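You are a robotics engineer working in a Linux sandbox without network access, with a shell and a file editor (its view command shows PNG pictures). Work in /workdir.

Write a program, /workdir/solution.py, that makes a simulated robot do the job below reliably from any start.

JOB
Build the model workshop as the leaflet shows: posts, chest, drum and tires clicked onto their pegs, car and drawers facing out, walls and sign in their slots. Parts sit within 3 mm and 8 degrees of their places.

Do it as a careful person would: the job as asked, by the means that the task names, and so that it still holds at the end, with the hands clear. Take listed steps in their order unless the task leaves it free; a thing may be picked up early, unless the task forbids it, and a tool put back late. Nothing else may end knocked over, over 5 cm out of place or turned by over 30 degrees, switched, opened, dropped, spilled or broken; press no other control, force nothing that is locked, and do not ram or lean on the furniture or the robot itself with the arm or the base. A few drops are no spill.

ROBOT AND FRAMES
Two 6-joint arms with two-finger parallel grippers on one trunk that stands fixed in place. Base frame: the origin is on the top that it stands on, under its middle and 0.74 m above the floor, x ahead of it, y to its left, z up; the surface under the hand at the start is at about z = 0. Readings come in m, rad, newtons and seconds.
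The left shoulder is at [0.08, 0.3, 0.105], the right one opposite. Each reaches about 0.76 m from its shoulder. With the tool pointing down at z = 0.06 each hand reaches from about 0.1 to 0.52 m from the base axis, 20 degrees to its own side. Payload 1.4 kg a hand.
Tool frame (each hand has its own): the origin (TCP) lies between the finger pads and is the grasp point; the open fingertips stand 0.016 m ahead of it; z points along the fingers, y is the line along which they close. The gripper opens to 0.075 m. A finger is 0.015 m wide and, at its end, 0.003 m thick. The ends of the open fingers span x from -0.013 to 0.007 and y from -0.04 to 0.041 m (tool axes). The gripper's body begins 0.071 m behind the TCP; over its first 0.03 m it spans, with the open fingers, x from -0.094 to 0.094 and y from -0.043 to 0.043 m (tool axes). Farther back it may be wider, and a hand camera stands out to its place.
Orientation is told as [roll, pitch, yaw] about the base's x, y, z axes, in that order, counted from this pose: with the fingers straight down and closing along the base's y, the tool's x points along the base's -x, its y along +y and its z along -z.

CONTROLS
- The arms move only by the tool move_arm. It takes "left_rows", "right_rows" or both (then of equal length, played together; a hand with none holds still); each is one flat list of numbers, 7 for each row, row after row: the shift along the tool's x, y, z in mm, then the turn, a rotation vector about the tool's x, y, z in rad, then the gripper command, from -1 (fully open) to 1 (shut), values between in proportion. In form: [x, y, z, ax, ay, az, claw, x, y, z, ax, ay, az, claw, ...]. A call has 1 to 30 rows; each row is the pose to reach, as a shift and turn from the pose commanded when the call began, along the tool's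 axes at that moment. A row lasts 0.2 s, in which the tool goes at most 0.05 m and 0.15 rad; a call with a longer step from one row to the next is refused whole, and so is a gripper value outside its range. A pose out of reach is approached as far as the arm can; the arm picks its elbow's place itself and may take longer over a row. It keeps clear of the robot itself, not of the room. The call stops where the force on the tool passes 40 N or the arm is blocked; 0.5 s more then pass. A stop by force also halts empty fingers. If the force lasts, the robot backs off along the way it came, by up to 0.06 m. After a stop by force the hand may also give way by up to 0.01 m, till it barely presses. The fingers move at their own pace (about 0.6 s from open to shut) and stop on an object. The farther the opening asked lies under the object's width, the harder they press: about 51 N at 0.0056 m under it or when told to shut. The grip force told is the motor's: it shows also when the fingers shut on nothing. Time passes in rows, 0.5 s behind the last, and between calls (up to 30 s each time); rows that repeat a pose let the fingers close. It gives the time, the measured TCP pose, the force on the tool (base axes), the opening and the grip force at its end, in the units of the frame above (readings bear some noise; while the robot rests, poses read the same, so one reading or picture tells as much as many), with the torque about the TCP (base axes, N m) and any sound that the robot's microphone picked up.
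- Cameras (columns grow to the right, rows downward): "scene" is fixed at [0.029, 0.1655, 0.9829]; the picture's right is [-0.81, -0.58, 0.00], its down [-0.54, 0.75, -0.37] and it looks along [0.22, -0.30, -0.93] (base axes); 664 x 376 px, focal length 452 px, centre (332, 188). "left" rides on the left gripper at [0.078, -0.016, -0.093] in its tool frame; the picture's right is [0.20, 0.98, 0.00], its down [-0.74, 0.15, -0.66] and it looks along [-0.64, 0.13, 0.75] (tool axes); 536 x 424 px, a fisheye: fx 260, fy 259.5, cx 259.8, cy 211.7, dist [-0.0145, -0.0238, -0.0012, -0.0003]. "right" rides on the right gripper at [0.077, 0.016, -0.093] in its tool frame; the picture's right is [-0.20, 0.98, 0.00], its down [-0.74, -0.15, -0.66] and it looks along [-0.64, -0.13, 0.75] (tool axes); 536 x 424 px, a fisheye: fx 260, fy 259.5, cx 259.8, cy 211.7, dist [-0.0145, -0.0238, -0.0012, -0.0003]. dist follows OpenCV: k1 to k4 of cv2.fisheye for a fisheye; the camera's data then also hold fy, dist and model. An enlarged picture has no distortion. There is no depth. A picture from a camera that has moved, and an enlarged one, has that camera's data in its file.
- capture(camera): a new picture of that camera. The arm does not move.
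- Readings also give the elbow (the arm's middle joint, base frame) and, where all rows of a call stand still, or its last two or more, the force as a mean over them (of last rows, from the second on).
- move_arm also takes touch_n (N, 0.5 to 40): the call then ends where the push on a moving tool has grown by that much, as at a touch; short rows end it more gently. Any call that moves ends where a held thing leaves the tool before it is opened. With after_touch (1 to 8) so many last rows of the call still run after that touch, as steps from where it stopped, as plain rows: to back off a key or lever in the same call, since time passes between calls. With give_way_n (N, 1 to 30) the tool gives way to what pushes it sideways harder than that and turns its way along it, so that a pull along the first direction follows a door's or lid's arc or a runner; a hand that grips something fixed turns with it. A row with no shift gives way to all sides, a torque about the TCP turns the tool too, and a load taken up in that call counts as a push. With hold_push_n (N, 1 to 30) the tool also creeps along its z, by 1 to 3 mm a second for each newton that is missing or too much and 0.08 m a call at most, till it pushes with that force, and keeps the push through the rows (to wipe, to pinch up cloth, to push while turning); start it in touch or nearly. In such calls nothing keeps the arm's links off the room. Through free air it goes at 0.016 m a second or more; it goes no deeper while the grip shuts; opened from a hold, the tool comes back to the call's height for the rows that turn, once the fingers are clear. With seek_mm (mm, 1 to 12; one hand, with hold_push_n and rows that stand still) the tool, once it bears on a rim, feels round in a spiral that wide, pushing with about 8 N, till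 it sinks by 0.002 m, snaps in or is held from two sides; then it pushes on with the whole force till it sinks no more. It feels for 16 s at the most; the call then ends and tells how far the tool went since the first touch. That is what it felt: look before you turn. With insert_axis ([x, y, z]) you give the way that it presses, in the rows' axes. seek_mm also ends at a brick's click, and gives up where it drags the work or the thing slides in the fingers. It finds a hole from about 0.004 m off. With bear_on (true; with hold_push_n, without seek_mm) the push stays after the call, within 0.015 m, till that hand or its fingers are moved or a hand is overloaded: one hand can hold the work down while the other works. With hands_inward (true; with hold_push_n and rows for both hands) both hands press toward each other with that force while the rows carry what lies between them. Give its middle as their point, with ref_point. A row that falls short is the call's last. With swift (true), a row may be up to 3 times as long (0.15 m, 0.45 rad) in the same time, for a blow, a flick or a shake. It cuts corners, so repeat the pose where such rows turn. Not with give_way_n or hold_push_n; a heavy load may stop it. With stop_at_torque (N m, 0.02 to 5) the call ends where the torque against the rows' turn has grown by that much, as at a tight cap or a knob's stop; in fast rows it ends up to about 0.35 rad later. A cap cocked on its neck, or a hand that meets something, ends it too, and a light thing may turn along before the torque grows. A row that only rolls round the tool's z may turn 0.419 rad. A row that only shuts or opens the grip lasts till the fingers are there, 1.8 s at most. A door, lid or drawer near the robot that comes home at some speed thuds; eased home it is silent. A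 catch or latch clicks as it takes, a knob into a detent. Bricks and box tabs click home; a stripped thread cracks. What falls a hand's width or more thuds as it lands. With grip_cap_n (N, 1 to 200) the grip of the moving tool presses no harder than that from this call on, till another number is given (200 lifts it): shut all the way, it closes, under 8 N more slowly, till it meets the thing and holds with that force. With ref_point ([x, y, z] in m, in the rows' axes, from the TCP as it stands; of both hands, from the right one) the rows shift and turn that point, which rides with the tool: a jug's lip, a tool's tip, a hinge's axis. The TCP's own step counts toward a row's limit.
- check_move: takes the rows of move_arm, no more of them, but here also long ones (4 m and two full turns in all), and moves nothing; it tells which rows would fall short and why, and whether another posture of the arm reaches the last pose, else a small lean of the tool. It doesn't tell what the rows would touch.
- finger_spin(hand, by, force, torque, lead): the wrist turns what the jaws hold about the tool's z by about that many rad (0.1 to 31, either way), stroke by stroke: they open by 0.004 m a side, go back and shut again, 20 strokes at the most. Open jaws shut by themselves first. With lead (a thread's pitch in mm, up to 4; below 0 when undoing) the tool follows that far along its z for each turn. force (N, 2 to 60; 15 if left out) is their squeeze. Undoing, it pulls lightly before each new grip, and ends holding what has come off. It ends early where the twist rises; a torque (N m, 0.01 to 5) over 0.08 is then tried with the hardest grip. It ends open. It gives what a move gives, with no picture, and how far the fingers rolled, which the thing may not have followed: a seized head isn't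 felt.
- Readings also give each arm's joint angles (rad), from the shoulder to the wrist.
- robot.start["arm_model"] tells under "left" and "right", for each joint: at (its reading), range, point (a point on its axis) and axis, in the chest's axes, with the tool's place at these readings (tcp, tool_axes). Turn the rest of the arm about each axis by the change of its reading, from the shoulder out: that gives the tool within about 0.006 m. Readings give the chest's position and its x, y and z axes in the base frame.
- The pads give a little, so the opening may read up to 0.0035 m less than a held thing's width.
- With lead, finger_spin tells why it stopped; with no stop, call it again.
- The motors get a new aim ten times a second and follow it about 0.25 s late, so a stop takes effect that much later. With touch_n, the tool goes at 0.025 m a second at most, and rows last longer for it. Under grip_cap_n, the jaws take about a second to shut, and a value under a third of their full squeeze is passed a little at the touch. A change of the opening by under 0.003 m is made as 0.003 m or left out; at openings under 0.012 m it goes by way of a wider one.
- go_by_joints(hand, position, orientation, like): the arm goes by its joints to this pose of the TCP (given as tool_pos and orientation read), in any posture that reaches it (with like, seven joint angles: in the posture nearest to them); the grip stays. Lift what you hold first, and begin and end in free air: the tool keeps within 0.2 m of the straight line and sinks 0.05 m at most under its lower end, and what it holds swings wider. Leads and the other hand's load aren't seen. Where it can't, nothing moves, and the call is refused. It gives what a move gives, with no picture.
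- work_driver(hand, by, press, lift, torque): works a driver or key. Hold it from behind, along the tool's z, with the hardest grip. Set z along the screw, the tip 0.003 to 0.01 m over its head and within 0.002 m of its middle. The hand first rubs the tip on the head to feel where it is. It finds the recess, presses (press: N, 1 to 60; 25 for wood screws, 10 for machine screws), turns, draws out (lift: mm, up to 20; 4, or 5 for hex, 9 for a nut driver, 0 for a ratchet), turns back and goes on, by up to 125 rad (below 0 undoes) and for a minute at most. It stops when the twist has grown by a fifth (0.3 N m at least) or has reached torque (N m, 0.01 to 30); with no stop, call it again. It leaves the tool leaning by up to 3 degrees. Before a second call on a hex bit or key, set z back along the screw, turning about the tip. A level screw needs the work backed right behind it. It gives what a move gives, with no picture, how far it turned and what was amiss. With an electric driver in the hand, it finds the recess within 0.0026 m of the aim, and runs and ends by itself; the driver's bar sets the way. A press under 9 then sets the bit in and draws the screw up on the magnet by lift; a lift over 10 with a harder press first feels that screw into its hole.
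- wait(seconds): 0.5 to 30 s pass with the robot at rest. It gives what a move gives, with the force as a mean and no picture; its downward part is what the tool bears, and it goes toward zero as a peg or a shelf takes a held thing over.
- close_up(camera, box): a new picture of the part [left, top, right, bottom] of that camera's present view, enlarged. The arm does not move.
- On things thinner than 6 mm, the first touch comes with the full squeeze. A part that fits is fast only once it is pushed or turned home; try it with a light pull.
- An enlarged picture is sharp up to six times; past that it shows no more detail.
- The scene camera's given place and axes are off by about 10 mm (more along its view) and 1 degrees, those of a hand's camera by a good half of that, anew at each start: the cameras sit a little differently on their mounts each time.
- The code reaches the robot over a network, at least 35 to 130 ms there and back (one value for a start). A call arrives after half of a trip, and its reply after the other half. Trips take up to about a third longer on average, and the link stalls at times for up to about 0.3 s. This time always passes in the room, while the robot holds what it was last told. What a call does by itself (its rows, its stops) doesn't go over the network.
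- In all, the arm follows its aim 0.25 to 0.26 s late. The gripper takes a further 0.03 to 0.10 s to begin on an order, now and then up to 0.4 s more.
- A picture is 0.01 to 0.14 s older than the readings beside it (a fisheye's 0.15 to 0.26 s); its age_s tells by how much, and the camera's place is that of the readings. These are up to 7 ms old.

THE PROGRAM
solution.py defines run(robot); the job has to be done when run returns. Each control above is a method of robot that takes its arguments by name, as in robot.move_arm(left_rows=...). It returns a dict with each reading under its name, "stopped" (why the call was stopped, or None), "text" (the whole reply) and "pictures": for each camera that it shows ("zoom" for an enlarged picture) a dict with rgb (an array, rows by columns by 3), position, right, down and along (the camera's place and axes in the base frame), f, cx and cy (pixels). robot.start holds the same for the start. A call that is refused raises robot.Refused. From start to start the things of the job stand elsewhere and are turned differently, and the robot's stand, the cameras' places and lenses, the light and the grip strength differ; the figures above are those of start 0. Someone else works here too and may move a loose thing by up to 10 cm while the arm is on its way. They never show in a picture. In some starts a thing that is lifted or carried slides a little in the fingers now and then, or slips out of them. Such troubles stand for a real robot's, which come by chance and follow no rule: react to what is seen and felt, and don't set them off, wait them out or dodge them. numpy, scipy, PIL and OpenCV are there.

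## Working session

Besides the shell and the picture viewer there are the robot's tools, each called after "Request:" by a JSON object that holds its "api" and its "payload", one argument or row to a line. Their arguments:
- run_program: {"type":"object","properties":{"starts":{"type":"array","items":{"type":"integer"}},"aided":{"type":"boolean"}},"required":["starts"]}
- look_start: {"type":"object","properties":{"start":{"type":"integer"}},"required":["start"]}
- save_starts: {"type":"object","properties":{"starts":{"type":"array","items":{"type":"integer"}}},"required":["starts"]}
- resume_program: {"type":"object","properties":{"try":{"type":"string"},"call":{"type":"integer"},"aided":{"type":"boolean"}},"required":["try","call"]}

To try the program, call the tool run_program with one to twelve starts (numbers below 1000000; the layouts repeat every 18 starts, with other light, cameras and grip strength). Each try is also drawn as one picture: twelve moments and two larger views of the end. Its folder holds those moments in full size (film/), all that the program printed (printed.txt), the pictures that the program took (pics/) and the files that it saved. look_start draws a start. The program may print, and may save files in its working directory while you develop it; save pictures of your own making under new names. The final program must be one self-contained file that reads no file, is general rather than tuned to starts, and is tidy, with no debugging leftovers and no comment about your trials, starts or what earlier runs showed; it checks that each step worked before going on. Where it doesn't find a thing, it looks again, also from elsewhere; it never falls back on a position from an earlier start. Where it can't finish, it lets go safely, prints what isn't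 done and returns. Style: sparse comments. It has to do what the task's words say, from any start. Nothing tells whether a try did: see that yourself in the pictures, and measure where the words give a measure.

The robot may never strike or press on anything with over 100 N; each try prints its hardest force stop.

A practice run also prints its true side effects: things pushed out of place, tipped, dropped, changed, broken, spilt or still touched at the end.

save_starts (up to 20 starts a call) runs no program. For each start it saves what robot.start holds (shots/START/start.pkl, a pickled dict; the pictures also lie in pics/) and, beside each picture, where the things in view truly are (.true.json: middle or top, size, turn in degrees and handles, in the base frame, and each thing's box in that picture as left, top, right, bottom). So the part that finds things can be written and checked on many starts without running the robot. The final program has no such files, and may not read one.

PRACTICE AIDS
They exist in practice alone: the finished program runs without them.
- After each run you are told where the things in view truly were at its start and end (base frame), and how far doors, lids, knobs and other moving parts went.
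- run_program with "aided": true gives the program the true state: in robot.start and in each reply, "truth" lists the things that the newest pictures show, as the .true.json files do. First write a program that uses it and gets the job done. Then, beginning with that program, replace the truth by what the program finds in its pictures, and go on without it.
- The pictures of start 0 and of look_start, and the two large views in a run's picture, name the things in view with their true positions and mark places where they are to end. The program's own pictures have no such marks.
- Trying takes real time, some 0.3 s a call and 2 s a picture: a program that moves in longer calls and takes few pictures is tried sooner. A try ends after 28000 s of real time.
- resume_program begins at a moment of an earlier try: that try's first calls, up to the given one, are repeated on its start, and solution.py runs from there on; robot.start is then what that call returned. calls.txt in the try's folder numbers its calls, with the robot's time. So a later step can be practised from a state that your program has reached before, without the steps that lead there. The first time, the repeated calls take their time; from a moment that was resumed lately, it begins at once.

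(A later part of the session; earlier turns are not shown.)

View /workdir/v/a.png

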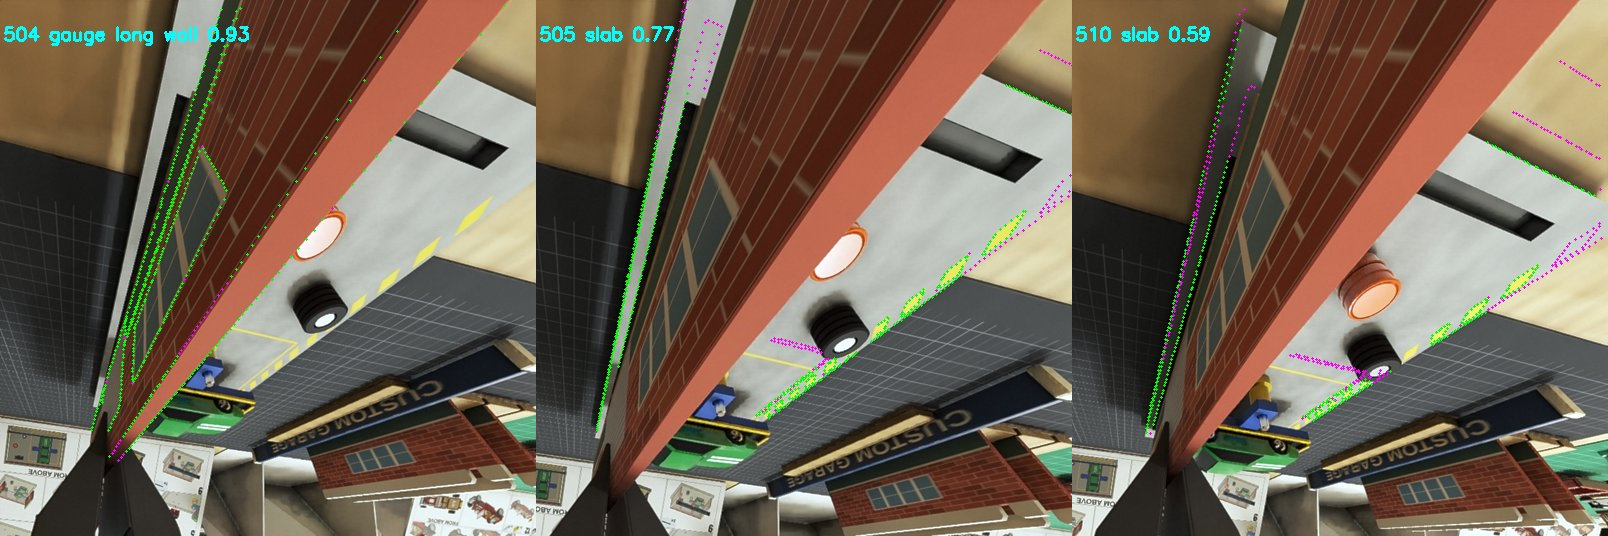

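```bash
cd /workdir && ls && wc -l src/*.py && cat build.sh && cat ed.py && cat sm.sh lg.sh
```

```text
__pycache__
ba.py
bak
bench.py
build.sh
cal1.pkl
cal2.pkl
cal3.pkl
cal4.pkl
cal5.pkl
chestfront.pkl
dev.py
e1.py
e2.py
e3.py
e4.py
e5.py
e6.py
ed.py
exp
fake.py
ins.py
lg.sh
lib0.py
meas.py
mksnap.py
mont.py
ov.py
p1.py
pics
py
raw.py
rc.py
refine.py
rep.py
replay.py
runs
shots
signface.pkl
sm.sh
snap.py
solution.py
src
start0
t1.py
t10.py
t11.py
t12.py
t13.py
t14.py
t15.py
t16.py
t17.py
t18.py
t19.py
t2.py
t20.py
t21.py
t22.py
t23.py
t24.py
t25.py
t26.py
t27.py
t28.py
t29.py
t3.py
t30.py
t31.py
t32.py
t33.py
t34.py
t35.py
t36.py
t37.py
t38.py
t39.py
t4.py
t40.py
t41.py
t42.py
t43.py
t44.py
t45.py
t46.py
t47.py
t48.py
t49.py
t5.py
t50.py
t51.py
t52.py
t53.py
t54.py
t55.py
t56.py
t57.py
t58.py
t59.py
t6.py
t60.py
t61.py
t62.py
t63.py
t64.py
t65.py
t66.py
t67.py
t68.py
t69.py
t7.py
t70.py
t71.py
t72.py
t8.py
t9.py
tr.py
tt.py
v
views.pkl
w1.py
w2.py
w3.py
   206 src/a_geom.py
   157 src/b_arm.py
   320 src/c_vision.py
   198 src/d_parts.py
   193 src/e_motion.py
   125 src/f_calib.py
   147 src/g_cell.py
   146 src/h_plan.py
   458 src/i_find.py
   392 src/j_hands.py
   190 src/k_job.py
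    77 src/z_debug.py
  2609 total
#!/bin/bash
# build.sh            -> final program;  build.sh dev [extra files] -> with the debugging layer
cd /workdir
if [ "$1" = dev ]; then shift; cat src/[a-y]_*.py src/z_debug.py "$@" > solution.py; else cat src/[a-y]_*.py | grep -v '^ *\(LOG\|SHOW\)(' > solution.py; fi
python3 -m py_compile solution.py && wc -l solution.py
def sub(f,a,b,n=1):
    f=f if '/' in f else [x for x in __import__('glob').glob('/workdir/src/'+f+'_*.py')][0]
    s=open(f).read();assert s.count(a)>=1,(f,a);open(f,'w').write(s.replace(a,b) if n==0 else s.replace(a,b,n))
#!/bin/bash
# short story of runs
for d in runs/$1*; do echo "## $d $(grep -h ' real ' $d/log.txt | tail -1) $(grep -h misfit $d/log.txt|cut -d']' -f2-)"; grep -h "HOME\|TROUBLE\|FATAL\|stuck\|no plan\|STOP\|thud\|Error" $d/log.txt | grep -v "sank and bears" | sed -E 's/^\[([0-9]+) [0-9]+s\] HOME (.*) ([0-9])$/\2:\3/; s/^\[([0-9]+) [0-9]+s\] /\n  @\1 /; s/stopped in row [0-9]+ //' | cut -c1-90 | tr '\n' ' ' | sed 's/   */ | /g'; echo; done
#!/bin/bash
# lg.sh 16_6 lo hi [pattern]
d=$(ls -d runs/$(printf %03d ${1%_*})_start${1#*_}); awk -v a=$2 -v b=$3 '{n=substr($1,2)+0} n>=a&&n<=b' $d/log.txt | grep -E "${4:-.}" | sed -E 's/^\[([0-9]+) [0-9]+s\]/\1/; s/  +/ /g; s/\[ /[/g; s/share //' | cut -c1-170
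```

```bash
cd /workdir && cat src/k_job.py
```

```text
# ---------------------------------------------------------------- the job

NEEDS = {DECK: POST, CAR: DECK, SIGN: SIDE_WALL}


class Job(Worker):
    def guarded(self, action, *arguments):
        try:
            return action(*arguments)
        except (Trouble, self.robot.Refused) as trouble:
            LOG("TROUBLE", trouble)
            print(trouble)

    def take_stock(self):
        for arm in self.arms:
            arm.follow([arm.q, arm.q - [0, 0.25, 0, 0, 0, 0]])
        for arm in self.arms:
            self.calibrate(arm, 7)
        LOG("misfit", round(self.calibration.misfit), self.calibration.moves)
        self.slab = Thing(SLAB, self.calibration.slab, False)
        views = self.survey(SURVEY)
        if not any(self.find_rack(self.survey(SURVEY[:3], slant) if slant else views[:3]) for slant in (0, 0.2, 0.3)):
            raise Trouble("the walls were not found")
        racked = [Thing(kind, self.rack @ slot) for kind, slot in zip((LONG_WALL, SIDE_WALL, SIDE_WALL, SIGN), RACK_SLOTS)]
        self.things = [self.slab] + racked + [Thing(kind) for kind in (DECK, CAR, CHEST, DRUM, POST, POST, TIRES)]
        for thing in self.things[1:]:
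            for wall in racked[:3]:
                wall.astray = wall is thing
            self.guarded(self.find, thing, views)
        for arm in self.arms:
            self.guarded(self.sight_fingers, arm)
            self.guarded(self.watch_slab, arm, self.slab.middle)
            self.guarded(self.regain)
        return True

    def withdraw(self, arm):
        """Leaves tight quarters, straight up or back along the fingers."""
        if arm.gaps(arm.q[None], load=arm.load(), blocks=self.scenery(arm.held))[0] > (12 if arm.held else 8) * MM:
            return
        steps = np.arange(1, 9) * 5 * MM
        ways = [[lifted(arm.T, h) for h in steps], [arm.T @ shift(0, 0, -h) for h in steps]][:1 if arm.held else 2]
        ways = [Q[arm.room(Q) > 0] for Q in arm.inverse(np.array(ways))]
        ways = [Q for Q in ways if len(Q)]
        if ways:
            arm.slide(arm.forward(max(ways, key=lambda Q: arm.gaps(Q, blocks=self.scenery(arm.held)).sum())[-1]), 0.008)

    def regain(self):
        """Frees the hands and looks for what has gone astray."""
        for arm in sorted(self.arms, key=lambda a: a.held is not None):
            self.withdraw(arm)
        if self.slab.astray:
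            self.find_slab()
        for thing in [t for t in self.things if t.astray]:
            self.find(thing)

    def plan(self, thing, seat, *without):
        return Planner(self, thing, self.slab.T @ seat, self.scenery(thing, *without)).next_move()

    def coming(self, seat):
        """Where the parts of the steps before this seat's will stand."""
        before = itertools.takewhile(lambda step: step[1] is not seat, STEPS)
        return [b for kind, place in before for b in Thing(kind, self.slab.T @ place).blocks()]

    def plan_aside(self, thing, seat, keep_free=()):
        now = self.scenery(thing)
        return Planner(self, thing, self.slab.T @ seat, now + self.coming(seat) + list(keep_free)).next_move(now)

    def bring(self, thing, seat, keep_free=None):
        """Brings the part to its seat or, given room to keep free, out of the way."""
        upset = False
        for _ in range(14):
            try:
                if upset:
                    self.regain()
                if thing not in self.things or thing.mishaps > 15:
                    break
                move = self.plan(thing, seat) if keep_free is None else self.plan_aside(thing, seat, keep_free)
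                if move is None:
                    LOG("==== no plan", thing.kind.name)
                    break
                LOG("====", thing.kind.name, move.arm.hand, move.end, round(move.cost, 1), move.index, move.release, "tilt", round(np.arccos(-(move.goal @ thing.kind.grasps[move.release])[2, 2]) / DEG))
                if move.arm.held is None:
                    self.take(thing, move)
                {"seat": self.insert, "spot": self.set_down, "hand": self.hand_over}[move.end](thing, move)
                if keep_free is not None:
                    return True
                if move.end == "seat" and self.confirm(thing, seat, move.arm):
                    return True
                upset = False
            except (Trouble, self.robot.Refused) as trouble:
                LOG("TROUBLE", trouble)
                print(trouble)
                thing.mishaps, upset = thing.mishaps + 1, True
        self.empty_hands()
        return False

    def empty_hands(self):
        """Puts down what is still held: at a free spot, or else right below."""
        for arm in self.arms:
            try:
                if arm.held:
                    self.withdraw(arm)
                    move = self.plan_aside(arm.held, self.open_seat(arm.held.kind))
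                    if move:
                        self.set_down(arm.held, move)
            except Trouble as trouble:
                print(trouble)
            if arm.held:
                low = apply(arm.held.T, arm.held.kind.shape.points)[:, 2].min()
                arm.slide(lifted(arm.T, self.level(arm.held.middle) - low), 0.005, touch_n=8)
                arm.held.astray = True
                self.let_go(arm, 0.03)
            self.withdraw(arm)

    def loose(self, kind=None):
        return [t for t in self.things[1:] if t.seat is None and kind in (None, t.kind)]

    def open_steps(self):
        return [(kind, seat) for kind, seat in STEPS if not any(t.seat is seat for t in self.things)]

    def open_seat(self, kind):
        return next(seat for other, seat in self.open_steps() if other is kind)

    def clear_around(self, thing, seat):
        """Moves aside a loose part that keeps the hand from this one."""
        for other in sorted(self.loose(), key=lambda t: norm(t.middle - thing.middle))[1:4]:
            if other.kind not in WALLS and self.plan(thing, seat, other):
                if self.bring(other, self.open_seat(other.kind), [Block(60, 60, (0, 6), shift(*thing.middle[:2], 0))]):
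                    return True
        return False

    def keep_in_reach(self):
        """Moves the loose parts that the model would cut off before their turn."""
        for thing in [t for t in self.loose() if t.kind not in WALLS]:
            seat = self.open_seat(thing.kind)
            later = self.scenery(*self.loose()) + self.coming(seat)
            if not Planner(self, thing, self.slab.T @ seat, later).next_move():
                self.bring(thing, seat, [])

    def try_step(self, kind, seat):
        """One go at a step; tells whether there is no use in another."""
        self.regain()
        moves = [(self.plan(thing, seat), thing) for thing in self.loose(kind)]
        if any(move for move, _ in moves):
            return self.bring(min(moves, key=lambda m: m[0].cost if m[0] else np.inf)[1], seat)
        LOG("==== stuck", kind.name)
        return not any(self.clear_around(thing, seat) for thing in self.loose(kind))

    def do_step(self, kind, seat):
        if not self.loose(kind):
            self.things.append(Thing(kind))
        for _ in range(3):
            if self.guarded(self.try_step, kind, seat):
                break

    def review(self, redo):
        """Looks over the parts that are not clicked fast; those of the given kinds are put back if they have moved."""
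        for thing in [t for t in self.things if t.seat is not None and t.kind in (CAR, *PLATES)]:
            seat = thing.seat
            self.guarded(self.regain)
            self.guarded(self.confirm, thing, seat)
            if thing.seat is None and thing.kind in redo:
                self.do_step(thing.kind, seat)

    def build(self):
        for kind, seat in self.open_steps():
            if kind in (LONG_WALL, SIGN):
                self.review((CAR, *WALLS))
            if kind in (DECK, LONG_WALL):
                self.guarded(self.keep_in_reach)
            if all(other is not NEEDS.get(kind) for other, _ in self.open_steps()):
                self.do_step(kind, seat)
        self.review([SIGN])

    def leave(self):
        if self.rack is not None:
            self.empty_hands()
        for arm in self.arms:
            self.park(arm)


def run(robot):
    job = Job(robot)
    if job.guarded(job.take_stock):
        job.guarded(job.build)
    job.guarded(job.leave)
    left = [kind.name for kind, _ in job.open_steps()]
    print("not done: " + ", ".join(left) if left else "the workshop is built")
```

```bash
cd /workdir && cat src/i_find.py
```

```text
# ---------------------------------------------------------------- finding the parts

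SURVEY = np.array([(0.36, 0.26), (0.32, 0.38), (0.22, 0.15), (0.22, -0.06), (0.42, -0.04), (0.42, -0.3), (0.24, -0.3)])
RACK_SHAPE = Shape([box(70, (-157, 22), (0, 15.5))])


def apart(kind, A, B):
    """The distance and the angle between two poses of a part, given its symmetry."""
    traces = ((A @ kind.turns)[:, :3, :3] * B[:3, :3]).sum((1, 2))
    angle = np.arccos(np.clip((traces.max() - 1) / 2 if kind.order else A[:3, 2] @ B[:3, 2], -1, 1))
    return norm(apply(A, kind.shape.centre) - apply(B, kind.shape.centre)), angle


def guesses(kind, view, spot, level, count=10):
    """Distinct resting poses near the spot whose outline covers the most of the part's colour."""
    cover = cv2.resize(view.cue(kind.colour) - 0.3, None, fx=0.25, fy=0.25, interpolation=cv2.INTER_AREA)
    reach = int((0.01 + 0.25 * kind.shape.radius) * view.f[0] / norm(spot - view.eye) / 4) + 1
    padded, rated = np.pad(cover, reach), []
    painted = [s for s in kind.shape.solids if s.colour == kind.colour] or kind.shape.solids
    for rest in kind.rests:
        for yaw in np.arange(0, 360, 10 if kind.order or abs(rest[2, 2]) < 0.9 else 360) * DEG:
            T, outline = kind.resting(about(2, yaw) @ rest, spot, level), np.zeros_like(cover)
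            for s in painted:
                cv2.fillConvexPoly(outline, cv2.convexHull(np.int32(view.project(apply(T, s.points)) * 4 - 8)), 1, shift=4)
            _, merit, _, at = cv2.minMaxLoc(cv2.matchTemplate(padded, outline, cv2.TM_CCORR))
            middle = apply(T, kind.shape.centre)
            moved = view.on_level(view.project(middle) + 4 * (np.array(at) - reach), middle[2])
            rated.append((merit, shift(*(moved - middle)) @ T))
    kept = []
    for _, T in sorted(rated, key=lambda r: -r[0]):
        if len(kept) < count and all(apart(kind, T, other)[1] > 40 * DEG for other in kept):
            kept.append(T)
    return kept


def flips(kind, T):
    """The other ways in which the part could lie with much the same outline."""
    centre = shift(*kind.shape.centre)
    turned = [T @ centre @ turn(axis * np.pi) @ inv(centre) for axis in np.eye(3)]
    return [F for F in turned if apart(kind, T, F)[1] > 1 and kind.levelled(F)[2] @ F[2, :3] > 0.9]


def in_sight(view, P, screens):
    return np.all([view.shows(view.project(P))] + [s.entry(T, view.eye, P - view.eye, grow) > 1 for s, T, grow in screens], 0)


def colour_share(kind, T, view, screens):
    """How much of what would be seen of the part has its colour."""
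    P = apply(T, np.random.default_rng(0).uniform(kind.shape.lo, kind.shape.hi, (400, 3)))
    seen = in_sight(view, P, screens) & np.isfinite(kind.shape.entry(T, view.eye, P - view.eye))
    return view.read(kind.colour, view.project(P))[seen].sum() / (seen.sum() + 5)


def face_points(view, T, x, z, depth):
    """A grid (mm) on the broad face that is turned to the camera, and how squarely that is seen."""
    eye = apply(inv(T), view.eye)
    x, z = np.meshgrid(x, z)
    return apply(T, np.stack([x, 0 * x - depth, z], -1) * np.sign([-eye[1], -eye[1], 1]) * MM), abs(unit(eye)[1])


def lettering(view, T):
    """Evidence for or against the sign's lettering at this pose."""
    P, square = face_points(view, T, np.arange(-93.25, 91, 0.5), np.arange(27.25, 1.5, -0.5), 2.3)
    face = view.read("any", view.project(P))[..., 0]
    model = cv2.GaussianBlur(cv2.resize(LETTERING, None, fx=3, fy=4, interpolation=cv2.INTER_NEAREST), (0, 0), 1.2)
    thirds = [cv2.matchTemplate(face[:, k:k + 139], model[:, k:k + 115], cv2.TM_CCOEFF_NORMED).max() for k in (0, 115, 230)]
    return 300 * (np.median(thirds) - 0.42) * (square > 0.25)


def drawers(view, T, screens):
    """Evidence against the chest's drawers being on the side where this pose has them."""
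    P, square = face_points(view, T, np.arange(-11, 12), np.arange(8.4, 24.4, 0.2), 8)
    clear = in_sight(view, P.reshape(-1, 3), screens).reshape(P.shape[:2]).all(0)
    if square < 0.25 or clear.sum() < 6:
        return 0
    profile = np.median(view.read("any", view.project(P))[:, clear, 1], 1)
    stripes = np.percentile(np.abs(profile - gaussian_filter1d(profile, 5, mode="nearest")), 60)
    return -90 * (ramp(stripes, 0.012, 0.035) if apply(inv(T), view.eye)[1] > 0 else ramp(stripes, 0.008, 0.004))


def end_face(kind, view, T, screens):
    """Evidence against a round part lying this way round: its underside has a hole, and the tires' top a pale hub."""
    eye = apply(inv(T), view.eye)
    z = kind.shape.hi[2] * (eye[2] > 0)
    rings = [apply(T, np.vstack([ring(r * MM, z, n=16) for r in radii])) for radii in ((0.8, 1.6), (5.8, 6.8))]
    if abs(unit(eye - z * EZ)[2]) < 0.5 or not in_sight(view, np.vstack(rings), screens).all():
        return 0
    inner, outer = (np.log(np.median(view.read("hsv", view.project(P))[:, 2]) + 0.03) for P in rings)
    holed = ramp(inner - outer, *((0.6, 0.2) if kind is TIRES else (-0.05, -0.3)))
    return -60 * max(2 * holed - 1 if z else 1 - 2 * holed, 0)


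def bareness(view, T, screens):
    """Evidence against tires at this pose, if the mat's lines run on through their outline."""
    P = apply(T, np.random.default_rng(0).uniform((-5, -5, 3), (5, 5, 19), (1500, 3)) * MM)
    uv = view.project(P)
    lines = (view.read("sooty", uv) - view.read("dark", uv))[in_sight(view, P, screens)]
    return -60 * ramp(np.mean(lines > 0.04), 0.04, 0.1) if len(lines) else 0


def tire_marks(view, uv, pixel):
    """How much each cell of a level grid looks like an evenly dark ring, with a pale hub or without."""
    light = cv2.GaussianBlur(np.log(view.read("hsv", uv)[..., 2] + 0.03), (0, 0), 0.8)

    def around(r):
        return np.sort([np.roll(light, np.int32(np.rint(p[:2])), (0, 1)) for p in ring(r / pixel, 0, n=8)], 0)
    rubber = around(7 * MM)[5:].mean(0)
    dark = ramp(around(0.017)[2:5].mean(0) - rubber, -0.3, 0.25)
    grey = view.read("hsv", uv)[..., 1] < 0.55
    return cv2.dilate(np.float32(dark * (0.25 * dark ** 2 + ramp(light - rubber, 0.05, 0.3)) * grey), disc(9))


def patches(kind, views, screens, blocks):
    """The places in reach where the views show the part's colour, the most striking first."""
    pixel, size = 1.5 * MM, min(0.55 * kind.shape.radius, 0.025)
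    total = count = 0
    if not views:
        return []
    for view in views:
        P, uv, shown = flatten(view, (0.3, -0.06), 0.46, 0.023 if kind is TIRES else 0.014, pixel)
        shown &= (unit(view.eye - P)[..., 2] > 0.5) & (np.abs(P[..., 0] - 0.33) < 0.28)
        cue = (tire_marks(view, uv, pixel) if kind is TIRES else view.read(kind.colour, uv)) * shown
        at = np.nonzero(cue > 0.1)
        D = P[at] - view.eye
        only = {} if kind is SIGN else {DECK.shape: kind.colour}  # a part may lie on the deck
        free = np.all([s.entry(T, view.eye, D, 4 * grow, only.get(s)) > 1.06 for s, T, grow in screens(view)], 0)
        line = view.eye + D[:, None] * np.linspace(0.56, 1.06, 6)[:, None]
        free &= least_gap(line, np.zeros(6), blocks, -1) > 4 * MM if len(D) else True
        cue[at] *= free
        cue *= cue > 0.1
        shown[at] &= free
        total, count = total + cue, count + shown
    cue = np.float32(total / (count + 0.5))
    merit = cv2.GaussianBlur(cue, (0, 0), 0.5 * size / pixel) - cv2.GaussianBlur(cue, (0, 0), 1.5 * size / pixel)
    tops = np.nonzero((merit == cv2.dilate(merit, np.ones((21, 21), np.uint8))) & (merit > 0.02))
    spots = []
    for p in P[tops][np.argsort(-merit[tops])][:6]:
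        for _ in range(3):
            weight = cue ** 2 * (norm(P - p) < kind.shape.radius)
            p = np.tensordot(weight, P, 2) / weight.sum()
        if all(norm(p - other) > 0.02 for other in spots):
            spots.append(p)
    return spots


def sign_guesses(views):
    """Places and headings of the sign, from pairs of pale end caps with a navy line between them; the best first."""
    pixel, found = 1.5 * MM, []
    for view in views:
        P, uv, shown = flatten(view, view.eye, 0.3, 0.03, pixel)
        pale = np.sqrt(view.read("smooth", uv).min(-1))
        spots = cv2.GaussianBlur(cv2.morphologyEx(pale, cv2.MORPH_TOPHAT, disc(11)), (0, 0), 1.3)
        spots *= cv2.erode(np.uint8(shown), disc(11))
        tops = (spots == cv2.dilate(spots, disc(9))) & (spots > 0.06)
        caps, strength = P[tops], ramp(spots[tops], 0, 0.15)
        for i, j in np.argwhere(np.triu(np.abs(cdist(caps, caps) - 0.238) < 7 * MM)):
            line, across = np.linspace(caps[i], caps[j], 50)[3:-3], unit(np.cross(caps[j] - caps[i], EZ))
            rgb = view.read("smooth", view.project(line + np.array([-20, -2.5, 0, 2.5, 20])[:, None, None] * MM * across))
            navy = (rgb[..., 2] - rgb[..., 0]) / (rgb[..., 2] + rgb[..., 0] + 0.1)
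            on, beside = navy[1:4].max(0), navy[::4].max(0)
            merit = (ramp(on - beside, 0, 0.08) * ramp(on, -0.1, 0)).mean() * min(strength[i], strength[j])
            found.append((merit, pose(about(2, heading(caps[j] - caps[i])), line.mean(0))))
    kept = []
    for merit, T in sorted(found, key=lambda f: -f[0]):
        if merit > 0.3 and all(norm(T[:3, 3] - other[:3, 3]) > 0.015 for other in kept):
            kept.append(T)
    return kept[:2]


def rack_guess(view):
    """The place of the long wall, from the pale tops of the two side walls beside it."""
    pixel = 1.5 * MM
    P, uv, shown = flatten(view, view.on_level(view.c - [0, 70], WALL_TOP), 0.22, WALL_TOP, pixel)
    pale = np.sqrt(view.read("smooth", uv).min(-1))
    ridge = np.clip(pale - np.maximum(np.roll(pale, 4, 0), np.roll(pale, -4, 0)), -0.05, 0.12) * shown
    x, y = np.meshgrid(*[np.arange(-52, 53) * pixel] * 2)
    found = []
    for yaw in np.arange(-30, 31, 1.5) * DEG:
        along, across = x * np.cos(yaw) + y * np.sin(yaw), y * np.cos(yaw) - x * np.sin(yaw)
        lines = (np.abs(along) < 0.068) * ramp(np.abs(np.abs(across) - 0.0225), 4 * MM, MM)
        merit = cv2.filter2D(np.float32(ridge), -1, np.float32(lines))
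        at = np.unravel_index(merit.argmax(), merit.shape)
        found.append((merit[at], pose(about(2, yaw), P[at] * [1, 1, 0]) @ shift(0, 0.0675, 0)))
    return max(found, key=lambda f: f[0])[1]


def finger_marks(opening):
    line = np.array([(6.5, 23, -48), (6.5, 14.4, -28), (6.5, 6.7, -8), (6.3, 2.9, 16), (6.3, 0.1, 16), (-5.1, 0.1, 16),
                     (-27.8, 0.1, -13)]) * MM + [0, opening / 2, 0]
    marks = []
    for s in BOTH:
        P = line * [1, s, 1]
        marks += [(a, b, away, unit(0.6 * EX - EZ), "dark", 1.0)
                  for a, b, away in zip(P, P[1:], [s * EY] * 3 + [EZ, EZ, unit(EZ - EX)])]
    return Shape([box(1, 1, (-300, -299))], marks)


class Finder(Cell):
    def known(self, thing=None):
        shapes = [(t.kind.shape, t.T, MM) for t in self.things if t not in (thing, self.slab) and not t.astray]
        return shapes + ([] if self.rack is None else [(RACK_SHAPE, self.rack, 0)])

    def screens(self, view, thing):
        other = self.other(view.arm)
        return hand_screens(view) + hand_shapes(other.T, other.width, 3 * MM) + self.known(thing)

    def refit(self, kind, T, cov, view, thing=None, mm=4, mean=None):
        """Fits a part that is about this many mm off in the picture."""
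        mean, screens = T if mean is None else mean, self.screens(view, thing)
        pixels = MM * view.scale(kind.shape, T)
        reach = [r for r in (3 * pixels, 1.2 * pixels) if r > 9] + [8, 4]
        starts = [T] + sweep(kind.shape, T, cov, view, screens, 2.5 * mm * pixels)
        return likeliest([fit(kind.shape, start, cov, [view], screens, reach, mean) for start in starts], mean, cov)

    def fit_resting(self, kind, T, view, thing=None, mm=4):
        middle, mean = apply(T, kind.shape.centre), self.grounded(kind, T)
        uneven = not self.even(middle, kind.shape.radius, kind)
        tilt = (3.5 if kind is POST and mean[2, 2] < 0.5 else 1.0) + uneven * 0.08 / kind.shape.radius
        cov = about_point(spread((mm, mm, 1.5 + uneven), (tilt, tilt, mm if kind in PLATES else 2 * mm)), mean, middle)
        return self.refit(kind, mean, cov, view, thing, mm)

    def judge(self, kind, T, view):
        """Fits a resting part, and counts the look of its faces toward the evidence."""
        found, screens = self.fit_resting(kind, T, view), self.screens(view, None)
        if kind is SIGN:
            found.evidence = 0.15 * found.evidence + lettering(view, found.T)
        elif kind is CHEST:
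            found.evidence += drawers(view, found.T, screens)
        elif kind is TIRES:
            found.evidence += bareness(view, found.T, screens)
        if kind in (DRUM, TIRES):
            found.evidence += end_face(kind, view, found.T, screens)
        return found

    def zoom(self, arm, middle, size):
        return arm.view(middle + np.vstack([np.eye(3), -np.eye(3)]) * size)

    def visit(self, target, distance, cost, arm=None, owner=None):
        """Brings a camera to the cheapest free view of the target, and returns its arm.

        cost takes the directions from the target."""
        arm = arm or self.arms[int(target[1] < 0.08)]
        for arm in (arm, self.other(arm)):
            self.park(self.other(arm))
            for q in arm.vantages(target, distance, lambda E, Q: cost(unit(E[:, :3, 3] - target)) + 0.05 * arm.effort(Q),
                                  3, 0.018, owner):
                path = arm.way(q)
                if path:
                    arm.follow(path)
                    return arm
        return None

    def survey(self, places, slant=0.0):
        """Wide views of these places from above."""
        views = []
        for xy in places:
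            way = unit(np.r_[slant * self.rng.normal(size=2), 1])
            arm = self.visit(np.r_[xy, 0.04], (0.24, 0.31), lambda d: -3 * d @ way)
            if arm:
                views.append(arm.view())
        return views

    def sight_slab(self, arm):
        """Adds the slab, as seen from where the arm is, to the calibration."""
        known = self.calibration.slab
        view = arm.view(None if known is None else apply(known, SLAB.shape.points))
        found = Fit(None)
        if known is not None:
            doubt = self.calibration.doubt(arm, arm.q[None])[0] + spread(3, 0.5)
            found = fit(SLAB.shape, known, doubt, [view], hand_screens(view, 5 * MM), (30, 15, 5, 3))
        if found.share < 0.7:
            view = view if known is None else arm.view()
            found = self.seek_slab(view)
        if found.share < 0.7 or found.count < 100:
            return False
        self.calibration.add_slab(view, found)
        return True

    def calibrate(self, arm, count):
        """Looks at the slab from the poses that tell most about the arm."""
        self.park(self.other(arm))
        cal, seen = self.calibration, 0
        for attempt in range(count + 8):
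            if cal.slab is None:
                middle = np.array([0.3, 0.02, 0]) + min(attempt, 2) * self.rng.uniform(-0.04, 0.04, 3) * [1, 1, 0]
                Q = arm.vantages(middle, (0.25, 0.32), lambda E, Q: self.rng.random(len(Q)) * attempt * 0.1 + norm(E[:, :2, 3] - middle[:2]))
            else:
                def cost(E, Q):
                    low = unit(E[:, :3, 3] - cal.slab[:3, 3])[:, 2] < 0.6
                    return 0.8 * arm.effort(Q) + 20 * low - np.linalg.slogdet(cal.doubt(arm, Q))[1] + 20 * (arm.effort(Q) < 0.3)
                Q = arm.vantages(cal.slab[:3, 3], (0.17, 0.33), cost)
            if len(Q):
                arm.travel(Q[0])
                seen += self.sight_slab(arm)
            if seen == count:
                return
        if seen < 3:
            raise Trouble("the slab was not found")

    def sight_fingers(self, arm):
        """Ties the camera to the fingertips, seen against the slab."""
        arm.opening = OPEN
        self.park(self.other(arm))
        over = apply(self.slab.T, 0.045 * EZ)
        for q in arm.vantages(self.slab.T[:3, 3], (0.15, 0.19), lambda E, Q: norm(arm.forward(Q)[:, :3, 3] - over), 3, 0.012):
            arm.travel(q)
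            view = arm.view(apply(arm.T, [[0, -0.06, -0.02], [0, 0.06, -0.02], [0, 0, 0.03]]))
            view.T = arm.mount
            found = fit(finger_marks(view.width), np.eye(4), spread(3, 0.6), [view], (), (30, 15, 6, 3))
            SHOW(view, found, "fingers", dd(delta(np.eye(4), found.T)))
            if found.share > 0.7:
                return self.calibration.add_fingers(arm, inv(found.T) @ arm.mount)

    def fit_slab(self, view):
        T = self.slab.T
        mean = pose(about(2, heading(T[:, 0])), (*T[:2, 3], SLAB_TOP))
        found = self.refit(SLAB, T, spread((3, 3, 2), (0.5, 0.5, 1.5)), view, None, 6, mean)
        SHOW(view, found, "slab", dd(delta(T, found.T)))
        return found

    def check_slab(self, arm, near=None):
        """Renews the slab's pose from where the arm is, if it can; it looks closely at the place `near`."""
        whole = apply(self.slab.T, SLAB.shape.points)
        close = [] if near is None else [near + np.vstack([np.eye(3), -np.eye(3)]) * 0.075]
        fits = []
        for points in close + [whole, None]:
            fits.append(self.fit_slab(arm.view(points)))
            if fits[-1].count > 90 and fits[-1].share > (0.5 if points is None else 0.65):
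                self.slab.put(fits[-1].T)
                return True
        found = max(fits, key=lambda f: f.evidence)
        if found.evidence > 10 and norm(found.T[:3, 3] - self.slab.T[:3, 3]) < 3 * MM:
            self.slab.put(found.T)
            return True
        return False

    def watch_slab(self, arm, place):
        """Before the hand goes down near the slab, makes sure that it is not plainly somewhere else."""
        if self.slab.blocks()[0].gap(place) < 0.1 and self.fit_slab(arm.view()).evidence < -70:
            self.lose(self.slab)

    def find_slab(self):
        for slant in (0, 0.2, 0.3, 0.4):
            for view in self.survey([self.slab.T[:2, 3] + self.rng.normal(size=2) * 0.15 * slant], slant):
                found = self.fit_slab(view)
                if found.share < 0.7:
                    found = max(found, self.seek_slab(view), key=lambda f: f.evidence)
                if found.share > 0.55 and found.count > 100:
                    self.slab.astray = False
                    return self.slab.put(found.T)
        raise Trouble("the slab was not found")

    def seek_slab(self, view):
        """Looks for the slab all over the view; what stands on it goes with it."""
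        fits = []
        for T in slab_guesses(view):
            riders = [(t.kind.shape, T @ t.local, 2 * MM) for t in self.things if t.parent and t.parent is self.slab]
            screens = hand_screens(view, 5 * MM) + riders
            fits.append(fit(SLAB.shape, T, spread((12, 12, 10), 3), [view], screens, (30, 20, 10, 5, 3)))
        return max(fits, key=lambda f: f.share * (f.count > 100))

    def first_fits(self, kind, spot, starts, view):
        starts = list(starts) + (guesses(kind, view, spot, self.level(spot, kind)) if kind.colour else [])
        if kind is TIRES:
            starts.append(kind.resting(UPRIGHT, spot, self.level(spot)))
        fits = [self.judge(kind, T, view) for T in starts]
        if kind not in (TIRES, *PLATES):
            fits = [f for f in fits if colour_share(kind, f.T, view, self.screens(view, None)) > 0.15]
        return fits if any(f.share > 0.35 for f in fits) else []

    def identify(self, kind, spot, starts=(), looks=1):
        """How a part near the spot lies, from as many views as it takes to tell; None if it is not there."""
        size, distance = kind.shape.radius + 0.012, (0.2, 0.28) if kind in PLATES else (0.14, 0.22)
        arm, seen, fits = None, [], []

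        def first_cost(d):
            novel = cdist(d, seen).min(1) if seen else 0
            if kind in PLATES:
                return 3 * np.abs(d[:, 2] - 0.75) - sum(np.abs(d @ T[:3, 1]) for T in starts[:1]) - novel
            return 2 * np.abs(d[:, 2] - (0.85 if kind is CHEST else 1)) - novel
        while not fits:
            arm = len(seen) < looks and self.visit(spot, distance if kind in PLATES else (0.18, 0.25), first_cost, arm)
            if not arm:
                return None
            view = self.zoom(arm, spot, size)
            seen.append(unit(view.eye - spot))
            fits = self.first_fits(kind, spot, starts, view)
            SHOW(view, Fit(None), "none " + kind.name, spot) if not fits else None
        fits += [self.judge(kind, T, view) for T in flips(kind, max(fits, key=lambda f: f.evidence).T)]
        SHOW(view, max(fits, key=lambda f: f.evidence), "first " + kind.name, sorted(round(f.evidence) for f in fits)[-4:])
        rivals = [[f.evidence + 15 * any(apart(kind, f.T, T)[1] < 0.3 for T in starts[:kind not in PLATES]), f.T] for f in fits]
        for _ in range(4):
            rivals.sort(key=lambda r: -r[0])
            lead, T = rivals[0]
            rivals = rivals[:1] + [r for r in rivals if r[0] > lead - 40 and apart(kind, r[1], T)[1] > 0.5]
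            if len(rivals) == 1 and lead > 25 or lead < -20:
                break
            middle = apply(T, kind.shape.centre)
            telling = T[:3, 1 if kind in PLATES or kind is CHEST and T[2, 2] > 0.5 else 2]

            def cost(d):
                return 4 * np.maximum(0.6 - d[:, 2], 0) - cdist(d, seen).min(1) - 0.5 * np.abs(d @ telling)
            arm = self.visit(middle, distance, cost, arm)
            if arm is None:
                break
            view = self.zoom(arm, middle, size)
            seen.append(unit(view.eye - middle))
            for rival in rivals[::-1]:
                found = self.judge(kind, rival[1], view)
                rival[:] = rival[0] + found.evidence, found.T if found.share > 0.45 else rival[1]
            SHOW(view, found, "more " + kind.name, [round(r[0]) for r in rivals])
        lead, T = max(rivals, key=lambda r: r[0])
        LOG("identified", kind.name, round(lead), apply(T, kind.shape.centre), T[2, :3], T[:3, 0])
        return T if lead > 25 else None

    def find_rack(self, views):
        """Adds the rack, with the furniture that stands by it, if the views show its walls."""
        def fits(view):
            W = rack_guess(view)
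            walls = [(kind, W @ slot) for kind, slot in zip((LONG_WALL, SIDE_WALL, SIDE_WALL), RACK_SLOTS)]
            return [fit(kind.shape, T, spread((5, 3, 2), (1, 0.5, 1.5)), [view],
                        hand_screens(view) + [(k.shape, F, MM) for k, F in walls if F is not T] + [(RACK_SHAPE, W, 0)],
                        (10, 6, 3)) for kind, T in walls]
        found = max(map(fits, views), key=lambda walls: sum(f.evidence for f in walls), default=[])
        LOG("rack", [(round(f.share, 2), round(f.count), f.T[:3, 3]) for f in found])
        if sum(f.evidence for f in found) < 40:
            return False
        places = [f.T @ inv(slot) for f, slot in zip(found, RACK_SLOTS)]
        middle, way = np.median([T[:3, 3] for T in places], 0), np.median([T[:3, 0] for T in places], 0)
        self.rack = pose(about(2, heading(way)), middle * [1, 1, 0])
        self.fixed = furniture(self.rack)
        return True

    def find(self, thing, views=()):
        """Looks where the part should be, around there, and then all over the table. If it is gone, it is struck off."""
        kind, T, tried = thing.kind, None, []
        if thing.local is not None:
            T = self.identify(kind, thing.middle, [thing.T])
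        for slant in (0, 0.1, 0.3, 0.5) if kind.colour else ():
            if T is not None:
                break
            if slant or not views:
                views = self.survey(SURVEY if slant or thing.local is None else [thing.middle[:2]], slant)
            spots = patches(kind, views, lambda v: hand_screens(v) + self.known(), STANDS + self.fixed[kind is SIGN:])
            LOG("spots", kind.name, np.round(spots, 3).tolist())
            leads = [(F[:3, 3] - 0.012 * EZ, [F]) for F in sign_guesses(views if kind is SIGN else [])]
            leads += [(p, []) for p in spots if sum(norm(p - other) < 0.015 for other in tried) < 2][:4]
            for k, (spot, starts) in enumerate(leads):
                if T is None:
                    T = self.identify(kind, spot, starts, 1 if k else 2)
                    tried.append(spot)
        if T is None:
            print(f"a {kind.name} was not found")
            return self.things.remove(thing)
        thing.put(T)
        thing.astray = False
```

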